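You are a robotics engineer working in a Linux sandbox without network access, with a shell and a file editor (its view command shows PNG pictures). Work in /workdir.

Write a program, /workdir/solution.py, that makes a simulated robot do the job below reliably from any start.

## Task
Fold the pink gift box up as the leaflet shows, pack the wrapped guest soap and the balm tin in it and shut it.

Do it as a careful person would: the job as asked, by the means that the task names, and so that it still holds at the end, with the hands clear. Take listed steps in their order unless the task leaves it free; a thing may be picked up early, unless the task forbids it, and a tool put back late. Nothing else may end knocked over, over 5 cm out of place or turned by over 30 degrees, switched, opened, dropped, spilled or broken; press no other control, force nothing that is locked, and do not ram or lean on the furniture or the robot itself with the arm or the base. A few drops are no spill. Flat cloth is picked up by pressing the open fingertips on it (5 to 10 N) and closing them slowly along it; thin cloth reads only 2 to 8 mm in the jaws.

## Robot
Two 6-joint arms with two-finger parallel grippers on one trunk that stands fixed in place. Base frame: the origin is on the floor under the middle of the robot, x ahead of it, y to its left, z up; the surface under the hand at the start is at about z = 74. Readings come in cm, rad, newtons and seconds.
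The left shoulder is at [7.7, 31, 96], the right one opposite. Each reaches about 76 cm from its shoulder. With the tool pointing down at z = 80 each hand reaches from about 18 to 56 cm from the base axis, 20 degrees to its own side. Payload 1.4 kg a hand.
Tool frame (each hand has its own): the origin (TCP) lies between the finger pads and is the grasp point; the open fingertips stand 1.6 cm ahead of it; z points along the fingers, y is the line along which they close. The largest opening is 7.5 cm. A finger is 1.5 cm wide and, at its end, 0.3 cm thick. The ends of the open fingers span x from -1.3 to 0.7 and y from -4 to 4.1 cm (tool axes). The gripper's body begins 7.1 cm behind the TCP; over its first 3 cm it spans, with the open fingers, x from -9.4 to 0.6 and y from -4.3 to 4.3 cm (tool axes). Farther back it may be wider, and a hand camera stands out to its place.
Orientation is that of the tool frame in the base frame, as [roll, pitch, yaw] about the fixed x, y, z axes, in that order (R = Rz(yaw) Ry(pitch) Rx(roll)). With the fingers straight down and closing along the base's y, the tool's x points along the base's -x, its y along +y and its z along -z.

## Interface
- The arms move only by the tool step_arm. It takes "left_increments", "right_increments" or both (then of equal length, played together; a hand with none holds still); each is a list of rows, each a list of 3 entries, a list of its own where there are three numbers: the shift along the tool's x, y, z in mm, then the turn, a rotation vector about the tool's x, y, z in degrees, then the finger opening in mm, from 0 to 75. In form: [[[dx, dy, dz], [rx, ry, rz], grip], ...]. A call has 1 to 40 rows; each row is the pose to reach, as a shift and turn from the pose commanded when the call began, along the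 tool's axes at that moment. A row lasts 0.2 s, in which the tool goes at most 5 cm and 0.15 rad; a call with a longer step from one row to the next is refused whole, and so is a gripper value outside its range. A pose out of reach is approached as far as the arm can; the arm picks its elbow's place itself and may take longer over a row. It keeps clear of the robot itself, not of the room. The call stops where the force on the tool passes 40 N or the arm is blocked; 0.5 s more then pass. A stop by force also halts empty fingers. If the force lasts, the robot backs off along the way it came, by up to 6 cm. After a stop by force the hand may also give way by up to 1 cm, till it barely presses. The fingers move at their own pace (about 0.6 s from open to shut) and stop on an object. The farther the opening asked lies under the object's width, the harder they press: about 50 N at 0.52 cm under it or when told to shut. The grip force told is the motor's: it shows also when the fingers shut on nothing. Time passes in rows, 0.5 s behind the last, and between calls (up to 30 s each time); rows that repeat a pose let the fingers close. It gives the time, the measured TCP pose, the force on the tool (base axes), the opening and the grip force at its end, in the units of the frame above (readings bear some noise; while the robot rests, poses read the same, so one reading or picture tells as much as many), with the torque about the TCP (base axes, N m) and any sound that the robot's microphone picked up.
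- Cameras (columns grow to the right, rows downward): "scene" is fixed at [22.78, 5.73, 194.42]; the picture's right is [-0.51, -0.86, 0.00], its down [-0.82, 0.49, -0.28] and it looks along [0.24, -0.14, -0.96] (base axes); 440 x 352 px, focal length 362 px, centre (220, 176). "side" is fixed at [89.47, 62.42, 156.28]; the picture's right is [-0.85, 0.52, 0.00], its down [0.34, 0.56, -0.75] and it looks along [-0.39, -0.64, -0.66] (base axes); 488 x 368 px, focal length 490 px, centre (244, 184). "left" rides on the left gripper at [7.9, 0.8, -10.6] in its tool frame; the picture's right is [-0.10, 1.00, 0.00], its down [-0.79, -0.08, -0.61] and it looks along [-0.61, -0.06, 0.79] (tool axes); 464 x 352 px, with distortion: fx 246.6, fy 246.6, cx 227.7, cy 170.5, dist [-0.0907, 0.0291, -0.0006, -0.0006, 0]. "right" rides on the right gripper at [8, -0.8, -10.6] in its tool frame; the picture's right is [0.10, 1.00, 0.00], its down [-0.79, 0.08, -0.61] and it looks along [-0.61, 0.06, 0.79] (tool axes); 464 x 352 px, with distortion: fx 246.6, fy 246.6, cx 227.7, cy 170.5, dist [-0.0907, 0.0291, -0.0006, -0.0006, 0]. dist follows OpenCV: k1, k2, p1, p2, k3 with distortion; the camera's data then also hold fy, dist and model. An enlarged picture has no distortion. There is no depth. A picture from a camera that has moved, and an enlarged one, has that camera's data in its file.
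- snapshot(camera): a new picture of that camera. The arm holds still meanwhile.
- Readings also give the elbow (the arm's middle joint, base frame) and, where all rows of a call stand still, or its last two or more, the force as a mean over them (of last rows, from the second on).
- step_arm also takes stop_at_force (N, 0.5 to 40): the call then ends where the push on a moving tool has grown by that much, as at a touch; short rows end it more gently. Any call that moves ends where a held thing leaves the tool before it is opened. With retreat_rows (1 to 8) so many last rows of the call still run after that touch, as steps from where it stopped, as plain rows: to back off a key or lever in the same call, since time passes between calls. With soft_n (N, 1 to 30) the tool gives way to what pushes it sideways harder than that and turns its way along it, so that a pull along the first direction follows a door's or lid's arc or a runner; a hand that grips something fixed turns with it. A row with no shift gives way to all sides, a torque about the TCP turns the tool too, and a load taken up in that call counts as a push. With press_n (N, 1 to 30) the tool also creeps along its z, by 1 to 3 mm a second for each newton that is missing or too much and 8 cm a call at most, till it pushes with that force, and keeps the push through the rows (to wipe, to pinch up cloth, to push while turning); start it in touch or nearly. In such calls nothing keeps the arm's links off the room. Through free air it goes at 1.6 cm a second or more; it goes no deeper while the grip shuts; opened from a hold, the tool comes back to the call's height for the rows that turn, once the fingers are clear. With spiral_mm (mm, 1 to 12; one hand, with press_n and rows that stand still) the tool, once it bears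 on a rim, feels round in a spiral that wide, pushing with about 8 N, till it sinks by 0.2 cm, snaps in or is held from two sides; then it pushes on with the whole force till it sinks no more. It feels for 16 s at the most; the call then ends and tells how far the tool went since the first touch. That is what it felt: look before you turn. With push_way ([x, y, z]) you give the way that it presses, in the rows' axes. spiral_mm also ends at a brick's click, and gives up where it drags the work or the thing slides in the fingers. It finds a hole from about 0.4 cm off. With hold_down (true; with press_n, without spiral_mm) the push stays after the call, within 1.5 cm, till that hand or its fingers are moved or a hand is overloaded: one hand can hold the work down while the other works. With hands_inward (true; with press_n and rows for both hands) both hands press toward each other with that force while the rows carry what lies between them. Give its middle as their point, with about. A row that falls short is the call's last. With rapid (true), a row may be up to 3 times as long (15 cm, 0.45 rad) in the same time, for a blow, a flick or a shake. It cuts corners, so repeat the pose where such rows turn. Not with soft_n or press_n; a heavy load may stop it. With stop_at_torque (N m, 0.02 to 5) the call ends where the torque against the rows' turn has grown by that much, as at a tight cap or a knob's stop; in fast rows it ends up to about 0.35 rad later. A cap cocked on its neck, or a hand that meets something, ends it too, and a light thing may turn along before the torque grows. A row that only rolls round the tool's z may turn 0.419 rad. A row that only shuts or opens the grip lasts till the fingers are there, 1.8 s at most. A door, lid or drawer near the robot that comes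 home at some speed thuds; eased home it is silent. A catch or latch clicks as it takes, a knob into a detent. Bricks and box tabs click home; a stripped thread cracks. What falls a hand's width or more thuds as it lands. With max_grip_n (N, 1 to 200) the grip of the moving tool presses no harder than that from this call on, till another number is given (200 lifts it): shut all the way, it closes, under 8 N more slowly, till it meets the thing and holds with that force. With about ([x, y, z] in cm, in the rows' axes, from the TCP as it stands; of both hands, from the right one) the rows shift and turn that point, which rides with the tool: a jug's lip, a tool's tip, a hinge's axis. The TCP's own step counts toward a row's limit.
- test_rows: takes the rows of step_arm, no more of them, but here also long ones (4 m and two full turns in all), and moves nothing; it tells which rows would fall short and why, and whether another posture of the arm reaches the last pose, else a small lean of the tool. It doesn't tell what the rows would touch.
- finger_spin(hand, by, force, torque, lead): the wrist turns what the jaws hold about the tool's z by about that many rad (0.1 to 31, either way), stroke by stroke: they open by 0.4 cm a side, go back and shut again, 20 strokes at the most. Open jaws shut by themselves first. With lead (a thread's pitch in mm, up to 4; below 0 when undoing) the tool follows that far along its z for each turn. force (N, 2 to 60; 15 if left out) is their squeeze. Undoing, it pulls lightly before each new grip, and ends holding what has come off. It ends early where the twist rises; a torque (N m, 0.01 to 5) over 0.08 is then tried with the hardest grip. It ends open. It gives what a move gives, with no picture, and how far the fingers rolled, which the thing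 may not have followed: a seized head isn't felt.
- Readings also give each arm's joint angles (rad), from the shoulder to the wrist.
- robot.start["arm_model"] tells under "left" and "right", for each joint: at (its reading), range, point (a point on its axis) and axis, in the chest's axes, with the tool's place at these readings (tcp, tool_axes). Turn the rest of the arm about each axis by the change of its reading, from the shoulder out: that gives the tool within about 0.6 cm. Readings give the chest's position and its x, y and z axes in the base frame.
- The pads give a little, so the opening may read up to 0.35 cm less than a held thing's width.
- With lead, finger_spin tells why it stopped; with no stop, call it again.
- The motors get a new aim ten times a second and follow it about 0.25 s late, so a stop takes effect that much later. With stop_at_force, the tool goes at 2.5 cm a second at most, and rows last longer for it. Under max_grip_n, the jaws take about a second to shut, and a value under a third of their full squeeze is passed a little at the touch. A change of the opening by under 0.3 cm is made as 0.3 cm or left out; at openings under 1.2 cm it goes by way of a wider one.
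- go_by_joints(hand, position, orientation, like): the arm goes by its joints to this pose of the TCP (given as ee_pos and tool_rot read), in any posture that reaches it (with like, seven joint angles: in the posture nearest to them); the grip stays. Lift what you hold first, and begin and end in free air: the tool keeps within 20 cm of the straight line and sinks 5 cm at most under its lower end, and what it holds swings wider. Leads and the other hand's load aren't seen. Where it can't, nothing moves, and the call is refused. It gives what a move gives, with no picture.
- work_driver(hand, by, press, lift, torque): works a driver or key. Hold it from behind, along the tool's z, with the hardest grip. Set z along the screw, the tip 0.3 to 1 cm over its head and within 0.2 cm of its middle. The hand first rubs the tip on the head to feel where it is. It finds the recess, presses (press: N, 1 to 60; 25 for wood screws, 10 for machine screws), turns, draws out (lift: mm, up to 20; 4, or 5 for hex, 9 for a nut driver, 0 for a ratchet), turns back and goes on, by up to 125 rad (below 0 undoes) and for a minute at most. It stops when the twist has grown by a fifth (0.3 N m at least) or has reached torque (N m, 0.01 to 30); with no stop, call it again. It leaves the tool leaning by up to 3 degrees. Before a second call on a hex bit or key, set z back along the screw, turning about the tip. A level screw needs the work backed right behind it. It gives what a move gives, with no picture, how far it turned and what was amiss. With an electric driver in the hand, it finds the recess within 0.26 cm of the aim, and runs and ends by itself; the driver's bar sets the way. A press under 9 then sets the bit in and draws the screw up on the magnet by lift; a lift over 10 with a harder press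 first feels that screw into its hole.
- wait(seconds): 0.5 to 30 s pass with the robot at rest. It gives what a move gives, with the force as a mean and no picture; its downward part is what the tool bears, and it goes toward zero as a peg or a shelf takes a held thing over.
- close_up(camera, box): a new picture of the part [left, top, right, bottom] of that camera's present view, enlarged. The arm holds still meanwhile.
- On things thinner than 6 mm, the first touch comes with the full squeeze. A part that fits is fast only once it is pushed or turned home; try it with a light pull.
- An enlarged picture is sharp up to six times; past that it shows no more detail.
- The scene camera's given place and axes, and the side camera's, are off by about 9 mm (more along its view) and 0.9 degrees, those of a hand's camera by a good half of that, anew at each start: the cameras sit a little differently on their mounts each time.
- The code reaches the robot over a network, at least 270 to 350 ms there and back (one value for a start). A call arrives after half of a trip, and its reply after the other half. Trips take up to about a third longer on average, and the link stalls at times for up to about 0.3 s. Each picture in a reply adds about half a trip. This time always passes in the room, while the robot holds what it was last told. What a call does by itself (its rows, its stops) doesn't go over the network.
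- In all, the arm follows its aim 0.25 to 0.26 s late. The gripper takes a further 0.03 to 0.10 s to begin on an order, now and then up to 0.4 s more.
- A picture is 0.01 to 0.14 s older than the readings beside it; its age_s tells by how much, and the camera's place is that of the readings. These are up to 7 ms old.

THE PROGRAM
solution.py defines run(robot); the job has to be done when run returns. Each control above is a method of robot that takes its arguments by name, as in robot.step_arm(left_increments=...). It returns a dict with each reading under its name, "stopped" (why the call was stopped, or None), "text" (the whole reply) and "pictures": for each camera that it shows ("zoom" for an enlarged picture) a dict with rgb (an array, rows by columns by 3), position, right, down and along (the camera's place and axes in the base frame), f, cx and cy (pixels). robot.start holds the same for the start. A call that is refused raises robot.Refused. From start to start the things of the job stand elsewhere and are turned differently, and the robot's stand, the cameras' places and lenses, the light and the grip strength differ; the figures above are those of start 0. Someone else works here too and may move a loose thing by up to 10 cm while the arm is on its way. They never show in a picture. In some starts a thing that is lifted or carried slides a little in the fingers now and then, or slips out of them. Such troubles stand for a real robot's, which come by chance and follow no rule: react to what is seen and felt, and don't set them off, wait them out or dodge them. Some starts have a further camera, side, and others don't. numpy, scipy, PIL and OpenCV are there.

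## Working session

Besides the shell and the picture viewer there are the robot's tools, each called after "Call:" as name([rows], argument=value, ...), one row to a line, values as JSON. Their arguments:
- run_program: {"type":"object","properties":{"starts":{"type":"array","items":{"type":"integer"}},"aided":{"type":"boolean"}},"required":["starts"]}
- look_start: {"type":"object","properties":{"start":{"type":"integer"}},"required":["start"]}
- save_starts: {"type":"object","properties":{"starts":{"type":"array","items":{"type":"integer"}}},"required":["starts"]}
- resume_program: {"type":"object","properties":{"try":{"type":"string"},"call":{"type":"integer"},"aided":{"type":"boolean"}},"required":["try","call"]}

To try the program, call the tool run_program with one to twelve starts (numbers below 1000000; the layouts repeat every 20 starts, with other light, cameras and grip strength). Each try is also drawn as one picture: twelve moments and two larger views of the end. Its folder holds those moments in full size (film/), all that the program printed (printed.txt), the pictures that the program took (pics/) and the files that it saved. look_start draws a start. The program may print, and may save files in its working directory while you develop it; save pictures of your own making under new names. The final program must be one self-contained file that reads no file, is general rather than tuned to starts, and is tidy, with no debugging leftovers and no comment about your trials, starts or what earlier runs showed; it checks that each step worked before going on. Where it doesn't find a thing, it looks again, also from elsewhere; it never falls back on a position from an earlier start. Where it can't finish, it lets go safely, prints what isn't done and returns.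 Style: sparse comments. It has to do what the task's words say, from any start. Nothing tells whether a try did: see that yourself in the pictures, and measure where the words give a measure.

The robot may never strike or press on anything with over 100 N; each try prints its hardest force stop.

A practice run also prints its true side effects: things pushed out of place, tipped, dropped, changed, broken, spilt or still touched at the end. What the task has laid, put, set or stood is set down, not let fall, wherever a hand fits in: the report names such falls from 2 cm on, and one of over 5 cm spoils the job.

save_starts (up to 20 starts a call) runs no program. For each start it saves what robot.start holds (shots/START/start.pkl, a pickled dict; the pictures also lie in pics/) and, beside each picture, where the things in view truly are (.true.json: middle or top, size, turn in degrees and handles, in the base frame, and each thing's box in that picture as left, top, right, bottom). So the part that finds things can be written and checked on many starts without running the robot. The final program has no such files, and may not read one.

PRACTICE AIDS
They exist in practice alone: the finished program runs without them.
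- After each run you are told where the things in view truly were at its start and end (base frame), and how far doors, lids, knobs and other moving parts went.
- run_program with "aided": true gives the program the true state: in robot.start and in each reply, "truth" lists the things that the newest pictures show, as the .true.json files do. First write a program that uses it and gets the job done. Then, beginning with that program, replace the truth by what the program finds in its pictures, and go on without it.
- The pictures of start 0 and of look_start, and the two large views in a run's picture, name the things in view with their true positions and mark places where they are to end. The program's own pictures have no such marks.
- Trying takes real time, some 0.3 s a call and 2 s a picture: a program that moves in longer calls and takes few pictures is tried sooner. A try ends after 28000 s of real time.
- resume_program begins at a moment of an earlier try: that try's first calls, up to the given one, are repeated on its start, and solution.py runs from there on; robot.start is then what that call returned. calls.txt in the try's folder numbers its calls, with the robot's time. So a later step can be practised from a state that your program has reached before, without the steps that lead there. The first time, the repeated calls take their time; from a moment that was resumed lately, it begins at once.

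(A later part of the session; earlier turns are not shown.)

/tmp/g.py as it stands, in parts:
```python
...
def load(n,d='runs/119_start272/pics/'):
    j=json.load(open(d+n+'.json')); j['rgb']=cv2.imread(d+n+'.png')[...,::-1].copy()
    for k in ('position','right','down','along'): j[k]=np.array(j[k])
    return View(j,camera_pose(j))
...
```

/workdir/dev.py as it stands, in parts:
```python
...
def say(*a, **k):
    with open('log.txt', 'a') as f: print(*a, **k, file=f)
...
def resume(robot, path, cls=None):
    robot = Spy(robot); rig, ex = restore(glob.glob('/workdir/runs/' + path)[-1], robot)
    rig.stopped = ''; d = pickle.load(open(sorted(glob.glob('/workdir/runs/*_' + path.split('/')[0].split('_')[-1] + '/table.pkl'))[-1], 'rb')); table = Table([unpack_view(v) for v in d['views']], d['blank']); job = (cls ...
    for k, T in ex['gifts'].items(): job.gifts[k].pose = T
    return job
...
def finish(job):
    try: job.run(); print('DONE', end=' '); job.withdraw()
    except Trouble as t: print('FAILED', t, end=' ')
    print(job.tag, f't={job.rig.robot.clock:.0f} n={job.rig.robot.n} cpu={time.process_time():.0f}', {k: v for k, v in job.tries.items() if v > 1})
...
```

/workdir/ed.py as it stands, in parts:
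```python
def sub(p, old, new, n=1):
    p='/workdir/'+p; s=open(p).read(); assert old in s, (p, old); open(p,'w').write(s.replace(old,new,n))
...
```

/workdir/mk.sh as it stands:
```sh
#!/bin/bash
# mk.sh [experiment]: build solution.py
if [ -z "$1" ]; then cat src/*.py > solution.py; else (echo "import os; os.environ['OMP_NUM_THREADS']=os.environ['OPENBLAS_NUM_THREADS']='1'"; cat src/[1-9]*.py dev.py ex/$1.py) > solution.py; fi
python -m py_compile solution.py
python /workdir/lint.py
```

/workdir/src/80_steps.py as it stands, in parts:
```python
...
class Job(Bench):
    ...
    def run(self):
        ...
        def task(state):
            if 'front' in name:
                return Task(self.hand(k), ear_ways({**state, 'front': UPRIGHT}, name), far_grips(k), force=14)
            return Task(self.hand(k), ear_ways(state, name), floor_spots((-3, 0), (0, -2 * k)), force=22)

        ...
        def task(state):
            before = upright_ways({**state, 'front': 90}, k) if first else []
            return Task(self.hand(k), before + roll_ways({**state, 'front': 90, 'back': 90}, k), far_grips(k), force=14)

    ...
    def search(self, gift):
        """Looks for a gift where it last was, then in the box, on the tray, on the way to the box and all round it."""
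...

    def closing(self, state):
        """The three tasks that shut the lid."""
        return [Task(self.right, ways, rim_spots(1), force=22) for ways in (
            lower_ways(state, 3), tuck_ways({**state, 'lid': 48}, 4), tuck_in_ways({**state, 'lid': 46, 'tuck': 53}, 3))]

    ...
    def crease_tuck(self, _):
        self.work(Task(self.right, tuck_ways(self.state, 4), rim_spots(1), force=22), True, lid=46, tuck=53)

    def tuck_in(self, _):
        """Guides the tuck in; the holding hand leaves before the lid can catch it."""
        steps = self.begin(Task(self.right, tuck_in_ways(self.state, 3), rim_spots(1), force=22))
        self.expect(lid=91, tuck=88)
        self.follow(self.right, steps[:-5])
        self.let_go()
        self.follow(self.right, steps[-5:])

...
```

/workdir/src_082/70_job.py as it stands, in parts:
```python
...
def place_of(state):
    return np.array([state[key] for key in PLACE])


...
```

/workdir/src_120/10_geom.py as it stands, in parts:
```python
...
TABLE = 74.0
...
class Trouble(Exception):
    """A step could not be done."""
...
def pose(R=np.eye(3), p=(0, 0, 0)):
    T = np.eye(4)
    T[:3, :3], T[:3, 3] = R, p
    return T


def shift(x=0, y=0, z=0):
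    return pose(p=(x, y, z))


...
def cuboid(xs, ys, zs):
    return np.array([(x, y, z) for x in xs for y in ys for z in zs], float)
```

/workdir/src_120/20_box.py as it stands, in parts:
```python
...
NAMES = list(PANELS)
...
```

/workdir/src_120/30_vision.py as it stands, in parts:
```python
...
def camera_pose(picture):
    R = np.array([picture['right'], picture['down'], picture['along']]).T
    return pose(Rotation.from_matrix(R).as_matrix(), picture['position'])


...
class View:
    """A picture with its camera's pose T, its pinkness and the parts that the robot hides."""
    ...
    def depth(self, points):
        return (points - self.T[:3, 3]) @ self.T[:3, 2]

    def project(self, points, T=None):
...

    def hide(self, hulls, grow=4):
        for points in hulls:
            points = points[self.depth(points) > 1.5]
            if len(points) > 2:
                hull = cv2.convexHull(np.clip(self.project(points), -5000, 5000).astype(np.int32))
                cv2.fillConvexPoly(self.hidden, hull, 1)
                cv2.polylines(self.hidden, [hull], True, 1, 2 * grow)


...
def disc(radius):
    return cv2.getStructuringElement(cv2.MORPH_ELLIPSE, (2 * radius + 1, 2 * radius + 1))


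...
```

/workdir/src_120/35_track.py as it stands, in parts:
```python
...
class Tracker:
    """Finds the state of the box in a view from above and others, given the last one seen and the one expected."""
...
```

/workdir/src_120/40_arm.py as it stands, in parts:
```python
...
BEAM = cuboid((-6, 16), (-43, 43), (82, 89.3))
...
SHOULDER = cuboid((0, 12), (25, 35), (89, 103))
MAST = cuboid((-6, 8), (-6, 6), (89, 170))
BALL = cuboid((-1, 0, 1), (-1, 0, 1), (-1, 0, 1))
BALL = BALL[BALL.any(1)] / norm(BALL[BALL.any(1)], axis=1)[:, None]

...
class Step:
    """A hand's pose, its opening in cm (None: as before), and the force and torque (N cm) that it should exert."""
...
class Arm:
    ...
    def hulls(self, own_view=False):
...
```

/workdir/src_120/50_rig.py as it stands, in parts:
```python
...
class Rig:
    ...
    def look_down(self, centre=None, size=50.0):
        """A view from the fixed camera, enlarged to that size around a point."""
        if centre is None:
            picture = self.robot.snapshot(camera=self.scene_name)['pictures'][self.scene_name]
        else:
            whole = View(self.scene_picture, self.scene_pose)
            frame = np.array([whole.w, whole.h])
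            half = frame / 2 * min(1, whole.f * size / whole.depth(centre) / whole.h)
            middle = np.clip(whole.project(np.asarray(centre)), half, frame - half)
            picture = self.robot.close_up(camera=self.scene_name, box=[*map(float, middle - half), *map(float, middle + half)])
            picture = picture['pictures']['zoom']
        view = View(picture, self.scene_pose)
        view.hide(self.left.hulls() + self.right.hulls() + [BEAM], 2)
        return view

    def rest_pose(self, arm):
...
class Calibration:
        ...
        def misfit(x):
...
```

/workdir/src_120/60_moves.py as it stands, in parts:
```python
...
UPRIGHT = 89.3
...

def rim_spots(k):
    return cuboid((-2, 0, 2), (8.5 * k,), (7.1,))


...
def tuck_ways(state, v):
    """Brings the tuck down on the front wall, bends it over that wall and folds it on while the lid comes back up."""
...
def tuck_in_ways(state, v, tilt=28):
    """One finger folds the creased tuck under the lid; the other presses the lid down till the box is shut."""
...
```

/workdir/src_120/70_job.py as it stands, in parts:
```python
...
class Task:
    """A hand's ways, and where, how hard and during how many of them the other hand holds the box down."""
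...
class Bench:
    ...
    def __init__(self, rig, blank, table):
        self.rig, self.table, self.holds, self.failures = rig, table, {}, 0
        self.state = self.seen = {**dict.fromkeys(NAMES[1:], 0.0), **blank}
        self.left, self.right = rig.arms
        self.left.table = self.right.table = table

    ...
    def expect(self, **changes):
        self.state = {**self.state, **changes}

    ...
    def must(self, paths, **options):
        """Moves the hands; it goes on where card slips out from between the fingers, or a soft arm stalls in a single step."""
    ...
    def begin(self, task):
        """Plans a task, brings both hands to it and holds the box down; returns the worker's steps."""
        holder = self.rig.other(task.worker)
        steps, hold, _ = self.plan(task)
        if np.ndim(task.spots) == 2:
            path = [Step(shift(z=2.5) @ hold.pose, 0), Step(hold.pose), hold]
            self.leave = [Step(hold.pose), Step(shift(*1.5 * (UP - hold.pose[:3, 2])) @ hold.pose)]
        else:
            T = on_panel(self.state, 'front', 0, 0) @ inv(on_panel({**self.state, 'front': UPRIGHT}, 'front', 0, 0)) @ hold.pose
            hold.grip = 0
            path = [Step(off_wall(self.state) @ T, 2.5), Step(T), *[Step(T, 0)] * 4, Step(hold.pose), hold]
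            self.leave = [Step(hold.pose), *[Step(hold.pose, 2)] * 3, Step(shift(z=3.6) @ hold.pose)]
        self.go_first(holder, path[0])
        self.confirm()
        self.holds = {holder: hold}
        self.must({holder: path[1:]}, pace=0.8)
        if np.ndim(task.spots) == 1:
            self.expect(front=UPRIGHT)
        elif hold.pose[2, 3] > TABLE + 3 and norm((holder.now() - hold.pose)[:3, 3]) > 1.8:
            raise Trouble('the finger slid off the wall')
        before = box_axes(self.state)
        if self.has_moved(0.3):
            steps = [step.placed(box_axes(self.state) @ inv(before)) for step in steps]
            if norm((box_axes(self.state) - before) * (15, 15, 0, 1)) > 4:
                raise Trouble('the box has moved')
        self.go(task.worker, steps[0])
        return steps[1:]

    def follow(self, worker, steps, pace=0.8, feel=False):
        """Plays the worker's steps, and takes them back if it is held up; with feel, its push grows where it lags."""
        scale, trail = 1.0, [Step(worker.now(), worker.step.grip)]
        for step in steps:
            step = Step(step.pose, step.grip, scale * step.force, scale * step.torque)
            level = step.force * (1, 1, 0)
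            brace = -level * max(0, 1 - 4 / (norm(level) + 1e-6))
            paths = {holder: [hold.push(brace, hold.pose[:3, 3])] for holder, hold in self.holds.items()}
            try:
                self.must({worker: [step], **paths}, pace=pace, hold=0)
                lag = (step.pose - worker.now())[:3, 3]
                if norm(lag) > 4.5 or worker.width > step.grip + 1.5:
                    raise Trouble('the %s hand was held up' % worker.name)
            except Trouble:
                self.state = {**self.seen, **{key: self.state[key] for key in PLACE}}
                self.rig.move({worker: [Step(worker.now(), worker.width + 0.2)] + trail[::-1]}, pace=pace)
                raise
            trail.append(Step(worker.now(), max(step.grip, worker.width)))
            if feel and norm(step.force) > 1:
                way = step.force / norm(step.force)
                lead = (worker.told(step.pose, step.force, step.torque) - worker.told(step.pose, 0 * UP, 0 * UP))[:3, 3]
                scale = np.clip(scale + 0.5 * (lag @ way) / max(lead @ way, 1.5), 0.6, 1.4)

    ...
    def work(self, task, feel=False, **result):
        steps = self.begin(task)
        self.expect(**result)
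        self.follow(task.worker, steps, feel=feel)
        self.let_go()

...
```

View /tmp/m.png

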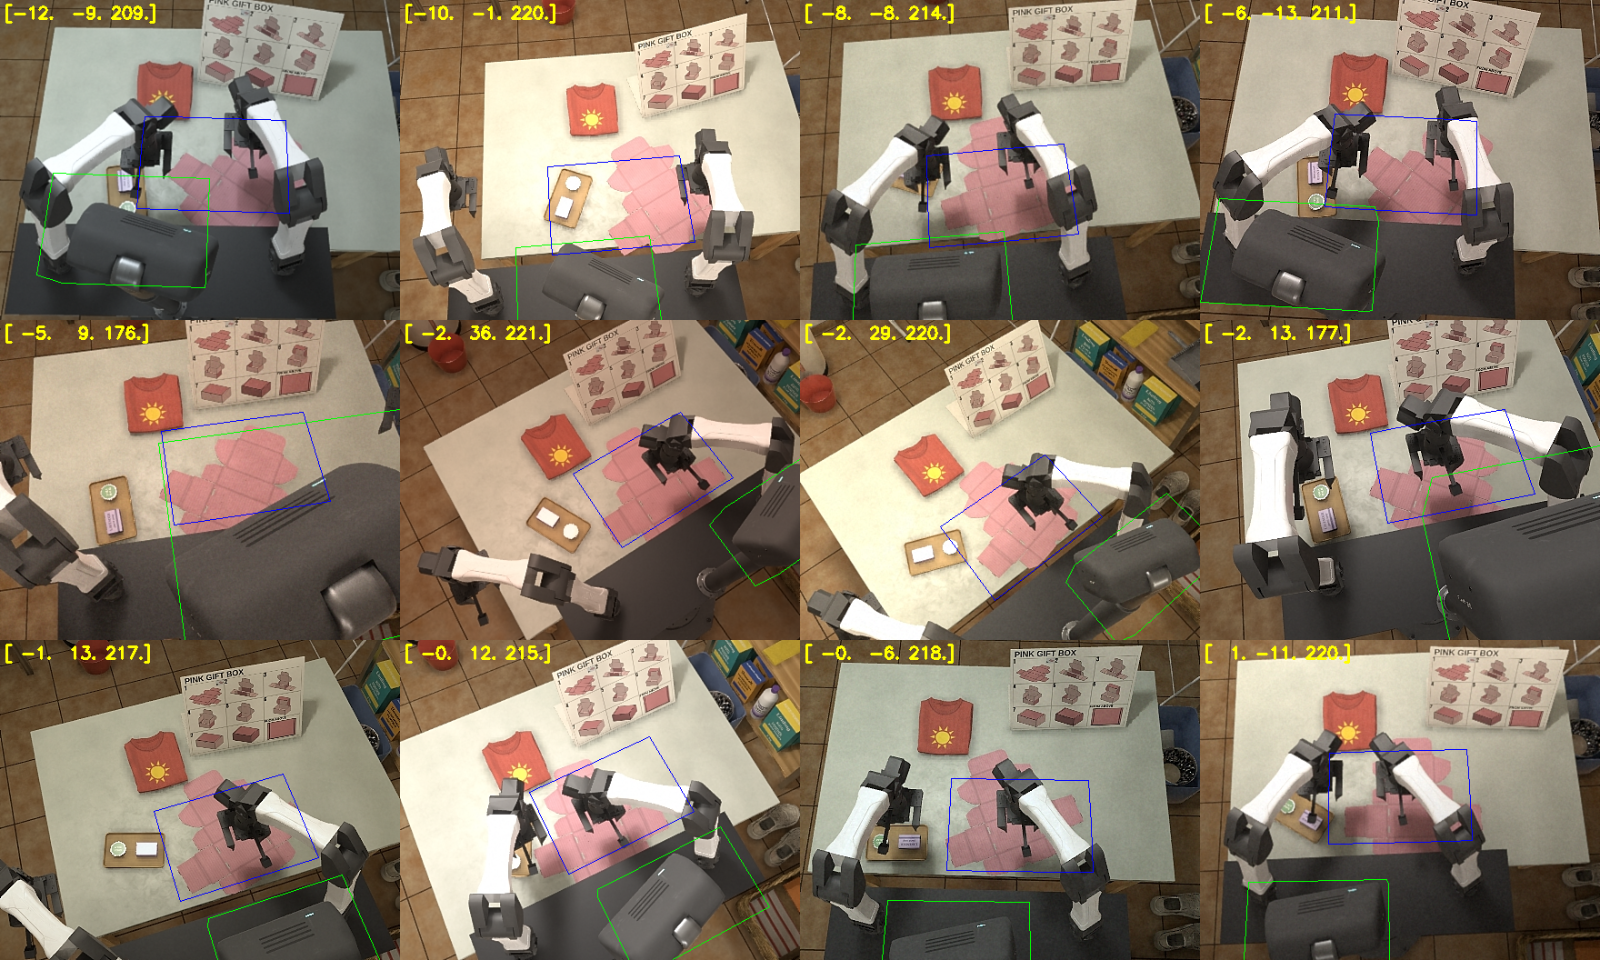

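```bash
cd /workdir && python - <<'E'
from ed import *
sub('src/30_vision.py', '''    def hide(self, hulls, grow=4):
        for points in hulls:
            points = points[self.depth(points) > 1.5]
            if len(points) > 2:
                hull = cv2.convexHull(np.clip(self.project(points), -5000, 5000).astype(np.int32))
                cv2.fillConvexPoly(self.hidden, hull, 1)
                cv2.polylines(self.hidden, [hull], True, 1, 2 * grow)
''', '''    def covered(self, hulls, grow):
        mask = np.zeros_like(self.hidden)
        for points in hulls:
            points = points[self.depth(points) > 1.5]
            if len(points) > 2:
                hull = cv2.convexHull(np.clip(self.project(points), -5000, 5000).astype(np.int32))
                cv2.fillConvexPoly(mask, hull, 1)
                cv2.polylines(mask, [hull], True, 1, 2 * grow)
        return mask

    def hide(self, hulls, grow=4):
        self.hidden |= self.covered(hulls, grow)

    def hide_grey(self, hull):
        """Hides a dark grey body that stands somewhere within a hull."""
        smooth = cv2.blur(np.float32(self.rgb), (3, 3))
        high, low = smooth.max(2), smooth.min(2)
        grey = np.uint8((high - low < 0.25 * high + 4) & (high < 0.6 * np.percentile(high, 95))) & self.covered([hull], 1)
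        body = cv2.morphologyEx(cv2.morphologyEx(grey, cv2.MORPH_CLOSE, disc(2)), cv2.MORPH_OPEN, disc(8))
        self.hidden |= cv2.dilate(body, disc(3))
''')
sub('src/40_arm.py', "MAST = cuboid((-6, 8), (-6, 6), (89, 170))\n", "MAST = cuboid((-6, 8), (-6, 6), (89, 170))\nHEAD = cuboid((-8, 8), (-11, 11), (146, 160))\n")
sub('src/50_rig.py', '''        view.hide(self.left.hulls() + self.right.hulls() + [BEAM], 2)
''', '''        view.hide(self.left.hulls() + self.right.hulls() + [BEAM], 2)
        view.hide_grey(HEAD)
''')
sub('src/70_job.py', "        self.rig, self.table, self.holds, self.failures = rig, table, {}, 0\n",
 "        self.rig, self.table, self.holds, self.failures, self.slips = rig, table, {}, 0, 0\n        self.on_wall = False\n")
sub('src/70_job.py', '''        self.holds = {holder: hold}
        self.must({holder: path[1:]}, pace=0.8)
        if np.ndim(task.spots) == 1:
            self.expect(front=UPRIGHT)
        elif hold.pose[2, 3] > TABLE + 3 and norm((holder.now() - hold.pose)[:3, 3]) > 1.8:
            raise Trouble('the finger slid off the wall')
''', '''        self.holds, self.on_wall = {holder: hold}, np.ndim(task.spots) == 2 and hold.pose[2, 3] > TABLE + 3
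        self.must({holder: path[1:]}, pace=0.8)
        self.check_hold()
        if np.ndim(task.spots) == 1:
            self.expect(front=UPRIGHT)
''')
sub('src/70_job.py', '''    def follow(self, worker, steps, pace=0.8, feel=False):
''', '''    def check_hold(self):
        """Sees that a finger that holds the box down by the top of a wall is still on it; else it will leave backward."""
        for holder, hold in self.holds.items():
            now = holder.now()
            if self.on_wall and now[2, 3] < hold.pose[2, 3] - 1.6:
                self.slips += 1
                self.leave = [Step(now), Step(now @ shift(z=-5.5))]
                raise Trouble('the finger slid off the wall')

    def follow(self, worker, steps, pace=0.8, feel=False):
''')
sub('src/70_job.py', '''                self.must({worker: [step], **paths}, pace=pace, hold=0)
''', '''                self.must({worker: [step], **paths}, pace=pace, hold=0)
                self.check_hold()
''')
sub('src/60_moves.py', '''def rim_spots(k):
    return cuboid((-2, 0, 2), (8.5 * k,), (7.1,))
''', '''def rim_spots(inset=0.0):
    return cuboid((-2, 0, 2), (8.5 - inset,), (7.1,))
''')
sub('src/80_steps.py', '''    def closing(self, state):
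        """The three tasks that shut the lid."""
        return [Task(self.right, ways, rim_spots(1), force=22) for ways in (
''', '''    def lid_task(self, ways):
        """A task for the right hand, while the left one holds the left wall down, farther in where it has slid off."""
        if self.state['lid'] < 30:
            inset = (0, 0.25, -0.25)[self.slips % 3]
        else:
            inset = (0, 0.25, 0.45, 0.6)[self.slips % 4]
        return Task(self.right, ways, rim_spots(inset), force=22)

    def closing(self, state):
        """The three tasks that shut the lid."""
        return [self.lid_task(ways) for ways in (
''')
sub('src/80_steps.py', "self.work(Task(self.right, tuck_ways(self.state, 4), rim_spots(1), force=22), True, lid=46, tuck=53)", "self.work(self.lid_task(tuck_ways(self.state, 4)), True, lid=46, tuck=53)")
sub('src/80_steps.py', "self.begin(Task(self.right, tuck_in_ways(self.state, 3), rim_spots(1), force=22))", "self.begin(self.lid_task(tuck_in_ways(self.state, 3)))")
E
grep -n "rim_spots" src/*.py; export OMP_NUM_THREADS=1 OPENBLAS_NUM_THREADS=1; cat > /tmp/h2.py <<'E'
exec(open('/tmp/g.py').read().split("if __name__")[0])
st={**dict.fromkeys(NAMES[1:],0.),'x':33.8,'y':-15.6,'yaw':-86.}; ims=[]
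for n in ['102_zoom','107_zoom','110_zoom','115_zoom']:
    out=[]
    for mask in 0,1:
        v=load(n,'runs/120_start292/pics/'); v.hide([BEAM],2)
        if mask: v.hide_grey(HEAD)
        t=Tracker([v],st,st,[]); s=t.run(); out.append((place_of(s).round(1),round(t.misfit(s),3)))
    print(n,out); im=v.rgb[...,::-1].copy(); im[v.hidden>0,0]=255; ims.append(cv2.resize(im,(300,240)))
V=[load('050_scene','runs/120_start292/pics/'),load('1079_zoom','runs/120_start269/pics/')]
for f in sorted(glob.glob('shots/*/start.pkl')):
    p=pickle.load(open(f,'rb'))['pictures']['scene']; v=View(p,camera_pose(p))
    if p['position'][0]<-1.9: V.append(v)
for v in V[:8]:
    v.hide_grey(HEAD); im=v.rgb[...,::-1].copy(); im[v.hidden>0,0]=255; ims.append(cv2.resize(im,(300,240)))
ims+=[0*ims[0]]*(12-len(ims))
cv2.imwrite('/tmp/m.png',np.vstack([np.hstack(ims[i:i+4]) for i in range(0,12,4)]))
E
python /tmp/h2.py; grep -h "crease_tuck\|lower_lid\|tuck_in" runs/116_start1212/log.txt | cut -c1-250; python - <<'E'
import glob,re
# holder height during the lid steps in earlier aided runs
for f in sorted(glob.glob('/workdir/runs/1[01]*/log.txt'))[-12:]:
    t=open(f).read(); tr=open(f.replace('log','trace')).read().split('\n') if glob.glob(f.replace('log','trace')) else []
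    Z={}
    for l in tr:
        m=re.search(r'^(\d+) .* step_arm|^(\d+) \S+ step_arm',l); k=re.search(r'left w(\S+) g\S+ \[\s*(\S+)\s+(\S+)\s+(\S+)\s*\]',l)
        if k and 'step_arm' in l: Z[int(l.split()[0])]=(float(k[1]),float(k[4]))
    last=0
    for m in re.finditer(r'# (\w+)[^\n]*|\[n(\d+) t',t):
        if m[1]: tag=m[1]
        else:
            n=int(m[2])
            if last and tag in('lower_lid','crease_tuck','tuck_in'):
                z=[Z[i][1] for i in range(last,n) if i in Z and Z[i][0]<.5 and Z[i][1]<84.2]
                if z: print(f.split('/')[3],tag,'%.1f..%.1f'%(min(z),max(z)),end=' | ')
            last=n
    print()
E
```

```text
src/60_moves.py:234:def rim_spots(inset=0.0):
src/80_steps.py:417:        return Task(self.right, ways, rim_spots(inset), force=22)
102_zoom [(array([ 33.5, -16.9, -86.9]), np.float64(0.34)), (array([ 33.5, -16.9, -86.9]), np.float64(0.013))]
107_zoom [(array([ 33.5, -16.9, -87. ]), np.float64(0.222)), (array([ 33.5, -16.9, -87. ]), np.float64(0.005))]
110_zoom [(array([ 33.5, -17. , -86.9]), np.float64(0.2)), (array([ 33.5, -17. , -86.9]), np.float64(0.01))]
115_zoom [(array([ 33.5, -16.9, -86.9]), np.float64(0.221)), (array([ 33.5, -16.9, -86.9]), np.float64(0.006))]
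# lower_lid lid room [1.1 1.6 2.  1.1] [1.3 4.3 2.  1.3] -4/-0 16/3 30/4 43/4 60/4 73/4 86/4 70/3 50/2 50/2 lag0.5 
# crease_tuck tuck room [2.3 1.4 2.  1. ] [0.8 5.4 0.8 2.6] 49/2 60/2 73/2 84/3 88/14 88/26 88/39 82/67 71/81 58/89 49/98 46/80 48/54 48/50 lag0.8 
# tuck_in tuck room [2.2 0.7 1.1 1.9] [0.9 5.6 1.  3.3] 48/50 57/59 57/80 57/99 56/116 58/122 66/118 73/108 72/98 lag1.3 72/101 74/100 76/99 77/102 75/103 lag2.5 






116_start1132 lower_lid 82.2..82.2 | 116_start1132 crease_tuck 81.6..83.8 | 116_start1132 tuck_in 81.8..81.8 | 
116_start1212 lower_lid 82.2..82.2 | 116_start1212 crease_tuck 81.7..84.0 | 116_start1212 tuck_in 81.8..84.0 | 

116_start1292 lower_lid 82.2..82.2 | 116_start1292 crease_tuck 81.7..84.1 | 116_start1292 tuck_in 81.8..81.9 | 
116_start232 lower_lid 82.2..82.2 | 116_start232 crease_tuck 82.1..82.1 | 116_start232 tuck_in 81.6..81.8 | 
```

View /tmp/m.png

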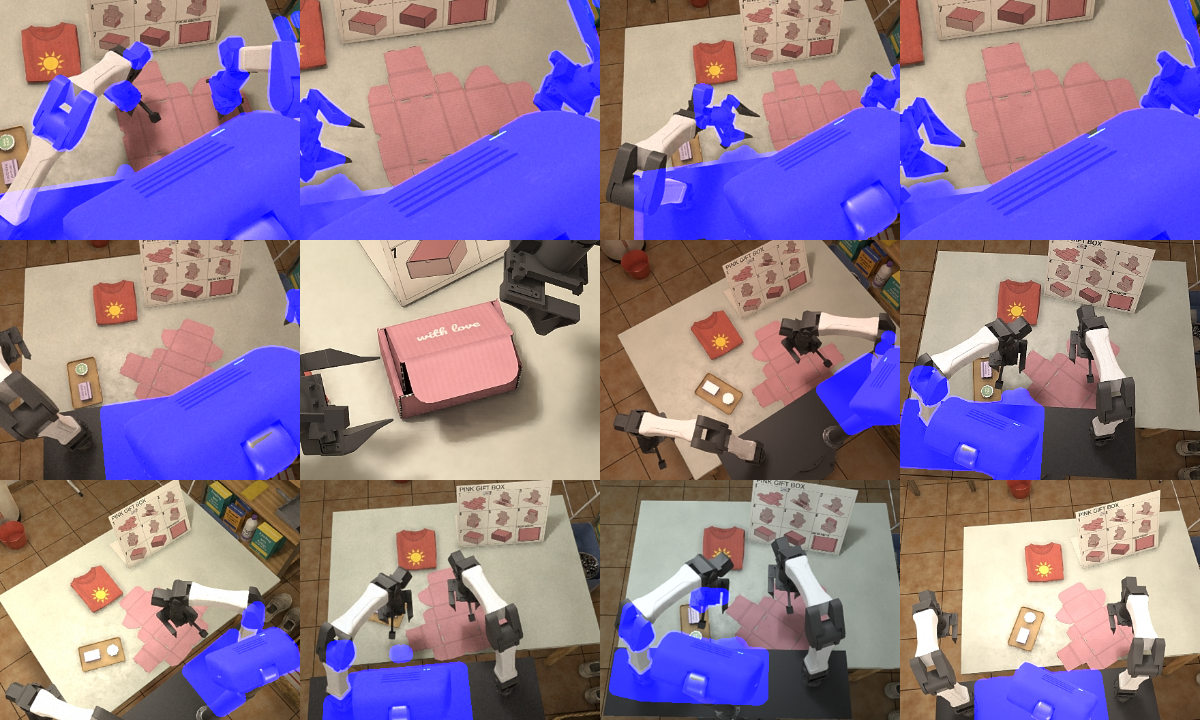

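```bash
cd /workdir && cat > ex/slip.py <<'E'
class X(Dev):
    first = True
    def lid_task(s, ways):
        task = Job.lid_task(s, ways)
        if s.first: task.spots = rim_spots(-0.5); s.first = False
        say('spots v', task.spots[0][1], end=' ')
        return task
    def tuck_in(s, name):
        s.slips = max(s.slips, 2); Job.tuck_in(s, name)
def run(robot): finish(resume(robot, '116_start1212/ck_0884.pkl', X))
E
grep -n "n884\|n856\|n913" runs/116_start1212/log.txt; ./mk.sh slip
```

```text
65:  => wR=87 [n856 t1982]
67:  => back=91 lid=49 tuck=2 wL=88 [n884 t2049]
69:  => back=89 tuck=50 [n913 t2108]
```

Call:
resume_program(try="116_start1212", call=884, aided=true)

```text
start 1212: the program ran to its end; ended at 2207 s after 77 calls; force stops 0; side effects: none; picture: runs/121_start1212/film.png
truly, at the start (base frame, cm): pink gift box middle [24.0, -5.3, 74.1], turned -121.0 degrees; wrapped guest soap middle [25.5, 30.8, 75.4], turned 6.0 degrees; pink gift box inside top [24.4, -5.5, 74.3], turned -121.0 degrees; balm tin middle [34.9, 31.8, 75.3], turned 6.0 degrees; bamboo tray middle [29.7, 31.3, 74.6], turned 6.0 degrees; pink gift box left outer wall middle [30.3, 5.2, 74.1], turned to -0.0 degrees (shut 90.0, open 0.0); pink gift box left inner wall middle [34.2, 11.6, 74.1], turned to 0.0 degrees (shut 90.0, open 0.0); pink gift box left back ear middle [37.3, -0.5, 74.1], turned to 0.0 degrees (shut 90.0, open 0.0); pink gift box back wall middle [31.8, -10.0, 74.1], turned to -0.0 degrees (shut 90.0, open 0.0); pink gift box left wall top middle [32.3, 8.4, 74.1], turned to 0.0 degrees (shut 90.0, open 0.0); pink gift box left front ear middle [22.1, 8.7, 74.1], turned to -0.0 degrees (shut 90.0, open 0.0); pink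 gift box front wall middle [16.3, -0.6, 74.1], turned to 0.0 degrees (shut 90.0, open 0.0); pink gift box right outer wall middle [17.7, -15.8, 74.1], turned to -0.0 degrees (shut 90.0, open 0.0); pink gift box left lid wing middle [44.6, -5.8, 74.1], turned to 0.0 degrees (shut 90.0, open 0.0); pink gift box lid middle [39.4, -14.5, 74.1], turned to -0.0 degrees (shut 90.0, open 0.0); pink gift box right back ear middle [26.0, -19.3, 74.1], turned to 0.0 degrees (shut 90.0, open 0.0)
truly, at the end (base frame, cm): pink gift box middle [35.2, -7.2, 74.1], turned -94.0 degrees; wrapped guest soap middle [35.2, -4.4, 75.3], turned -92.0 degrees; pink gift box inside top [35.6, -7.3, 74.3], turned -94.0 degrees; balm tin middle [34.9, -11.2, 75.2], turned -79.0 degrees; bamboo tray middle [29.7, 31.3, 74.6], turned 6.0 degrees
truly, parts that move: pink gift box left outer wall turns from 90 (shut) to 0 (open) degrees: -0 at the start, -0 to 93.7 on the way, 89.6 at the end; pink gift box left inner wall turns from 90 (shut) to 0 (open) degrees: 0 at the start, -0.1 to 110.5 on the way, 90 at the end; pink gift box left back ear turns from 90 (shut) to 0 (open) degrees: 0 at the start, -41.7 to 172 on the way, 89.5 at the end; pink gift box back wall turns from 90 (shut) to 0 (open) degrees: -0 at the start, -0 to 151.3 on the way, 90.9 at the end; pink gift box left wall top turns from 90 (shut) to 0 (open) degrees: 0 at the start, -0.1 to 99.2 on the way, 89.4 at the end; pink gift box left front ear turns from 90 (shut) to 0 (open) degrees: -0 at the start, -20 to 168.5 on the way, 89.5 at the end; pink gift box front wall turns from 90 (shut) to 0 (open) degrees: 0 at the start, 0 to 145.2 on the way, 89.4 at the end; pink gift box right outer wall turns from 90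 (shut) to 0 (open) degrees: -0 at the start, -0 to 90.4 on the way, 89.6 at the end
DONE None t=2206 n=961 cpu=11 {('raise_wall', 'back'): 2, ('fold_wing', 'wingL'): 2, ('fold_wing', 'wingR'): 2}
```

```bash
cd /workdir && cut -c1-330 runs/121_start1212/log.txt; sed -i 's/rim_spots(-0.5)/rim_spots(-0.95)/; s/s.slips = max(s.slips, 2)/s.slips = max(s.slips, 3)/' ex/slip.py && ./mk.sh slip
```

```text
# crease_tuck tuck spots v 9.0 room [2.3 1.4 2.  1. ] [0.9 5.4 1.  2.6] 48/2 59/2 73/2 84/3 88/14 88/26 88/39 81/69 70/81 58/88 49/96 46/79 48/53 48/50 lag0.8 
  => front=91 lid=48 tuck=50 wL=88 wR=88 [n913 t2107]
# tuck_in tuck spots v 8.05 room [2.2 0.7 1.1 1.9] [0.9 5.6 0.9 2.8] 48/50 58/58 59/73 59/97 57/114 60/118 69/112 75/103 75/100 lag1.1 90/90 92/88 92/88 92/88 92/88 lag1.8 
   err943 wL-59 
  => front=89 back=91 lid=92 tuck=88 y=-7.4 [n943 t2167]
# press_lid lid 92/88 92/88 92/88 92/88 92/88 92/88 lag0.6 
  =>  [n958 t2193]
```

Call:
resume_program(try="116_start1212", call=884, aided=true)

```text
start 1212: the program ran to its end; ended at 2244 s after 93 calls; force stops 0; side effects: none; picture: runs/122_start1212/film.png
truly, at the start (base frame, cm): pink gift box middle [24.0, -5.3, 74.1], turned -121.0 degrees; wrapped guest soap middle [25.5, 30.8, 75.4], turned 6.0 degrees; pink gift box inside top [24.4, -5.5, 74.3], turned -121.0 degrees; balm tin middle [34.9, 31.8, 75.3], turned 6.0 degrees; bamboo tray middle [29.7, 31.3, 74.6], turned 6.0 degrees; pink gift box left outer wall middle [30.3, 5.2, 74.1], turned to -0.0 degrees (shut 90.0, open 0.0); pink gift box left inner wall middle [34.2, 11.6, 74.1], turned to 0.0 degrees (shut 90.0, open 0.0); pink gift box left back ear middle [37.3, -0.5, 74.1], turned to 0.0 degrees (shut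 90.0, open 0.0); pink gift box back wall middle [31.8, -10.0, 74.1], turned to -0.0 degrees (shut 90.0, open 0.0); pink gift box left wall top middle [32.3, 8.4, 74.1], turned to 0.0 degrees (shut 90.0, open 0.0); pink gift box left front ear middle [22.1, 8.7, 74.1], turned to -0.0 degrees (shut 90.0, open 0.0); pink gift box front wall middle [16.3, -0.6, 74.1], turned to 0.0 degrees (shut 90.0, open 0.0); pink gift box right outer wall middle [17.7, -15.8, 74.1], turned to -0.0 degrees (shut 90.0, open 0.0); pink gift box left lid wing middle [44.6, -5.8, 74.1], turned to 0.0 degrees (shut 90.0, open 0.0); pink gift box lid middle [39.4, -14.5, 74.1], turned to -0.0 degrees (shut 90.0, open 0.0); pink gift box right back ear middle [26.0, -19.3, 74.1], turned to 0.0 degrees (shut 90.0, open 0.0)
truly, at the end (base frame, cm): pink gift box middle [35.2, -7.0, 74.1], turned -93.0 degrees; bamboo tray middle [29.7, 31.3, 74.6], turned 6.0 degrees
truly, parts that move: pink gift box left outer wall turns from 90 (shut) to 0 (open) degrees: -0 at the start, -0 to 90.4 on the way, 89.6 at the end; pink gift box left inner wall turns from 90 (shut) to 0 (open) degrees: 0 at the start, 0 to 89.8 on the way, 86.4 at the end; pink gift box left back ear turns from 90 (shut) to 0 (open) degrees: 0 at the start, 0 to 0 on the way, 0 at the end; pink gift box back wall turns from 90 (shut) to 0 (open) degrees: -0 at the start, -0 to 91 on the way, 90.9 at the end; pink gift box left wall top turns from 90 (shut) to 0 (open) degrees: 0 at the start, 0 to 94 on the way, 93 at the end; pink gift box left front ear turns from 90 (shut) to 0 (open) degrees: -0 at the start, -0 to 90.1 on the way, 89.5 at the end; pink gift box front wall turns from 90 (shut) to 0 (open) degrees: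 0 at the start, 0 to 91.1 on the way, 89.4 at the end; pink gift box right outer wall turns from 90 (shut) to 0 (open) degrees: -0 at the start, -0 to 89.6 on the way, 89.6 at the end
Trying again: the finger slid off the wall
DONE None t=2244 n=977 cpu=14 {('raise_wall', 'back'): 2, ('fold_wing', 'wingL'): 2, ('fold_wing', 'wingR'): 2, ('crease_tuck', 'tuck'): 2}
```

```bash
cd /workdir && cut -c1-330 runs/122_start1212/log.txt; ./mk.sh && python lint.py u && cp solution.py final_123.py && rm -rf src_123 && cp -r src src_123 && grep -c "truth\|pickle\|open(" solution.py
```

```text
# crease_tuck tuck spots v 9.45 room [2.3 1.4 2.  1. ] [0.9 5.4 1.1 2.6] 
  !! back off 
  => wL=88 wR=88 [n899 t2084]
# crease_tuck tuck spots v 8.25 room [2.3 1.4 0.9 1. ] [0.9 5.7 0.7 2.7] 49/2 61/2 74/2 84/3 88/14 88/26 87/38 82/66 71/81 58/89 50/98 48/81 48/56 48/50 lag0.9 
  => back=89 tuck=50 [n930 t2147]
# tuck_in tuck spots v 7.9 room [2.2 0.7 1.  1.9] [0.9 5.6 0.8 2.7] 48/50 56/62 57/80 56/99 55/115 59/114 67/110 72/106 73/101 lag0.9 90/90 92/88 92/88 92/88 92/88 lag2.0 
   err959 wL-59 
  => front=89 back=91 lid=92 tuck=88 tL=93 iL=86 [n959 t2205]
# press_lid lid 92/88 92/88 92/88 92/88 92/88 92/88 lag0.6 
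  =>  [n974 t2231]
unused []
0
```

```bash
cd /workdir && python - <<'E'
from ed import *
sub('src/80_steps.py', "inset = (0, 0.25, 0.45, 0.6)[self.slips % 4]", "inset = (0.15, 0.4, 0.6, 0)[self.slips % 4]")
E
./mk.sh && python lint.py u && cp solution.py final_123.py && rm -rf src_123 && cp -r src src_123; grep -c "truth\|pickle\|open(" solution.py; grep -n "def lid_task" -A8 solution.py
```

```text
unused []
0
2606:    def lid_task(self, ways):
2607-        """A task for the right hand, while the left one holds the left wall down, farther in where it has slid off."""
2608-        if self.state['lid'] < 30:
2609-            inset = (0, 0.25, -0.25)[self.slips % 3]
2610-        else:
2611-            inset = (0.15, 0.4, 0.6, 0)[self.slips % 4]
2612-        return Task(self.right, ways, rim_spots(inset), force=22)
2613-
2614-    def closing(self, state):
```

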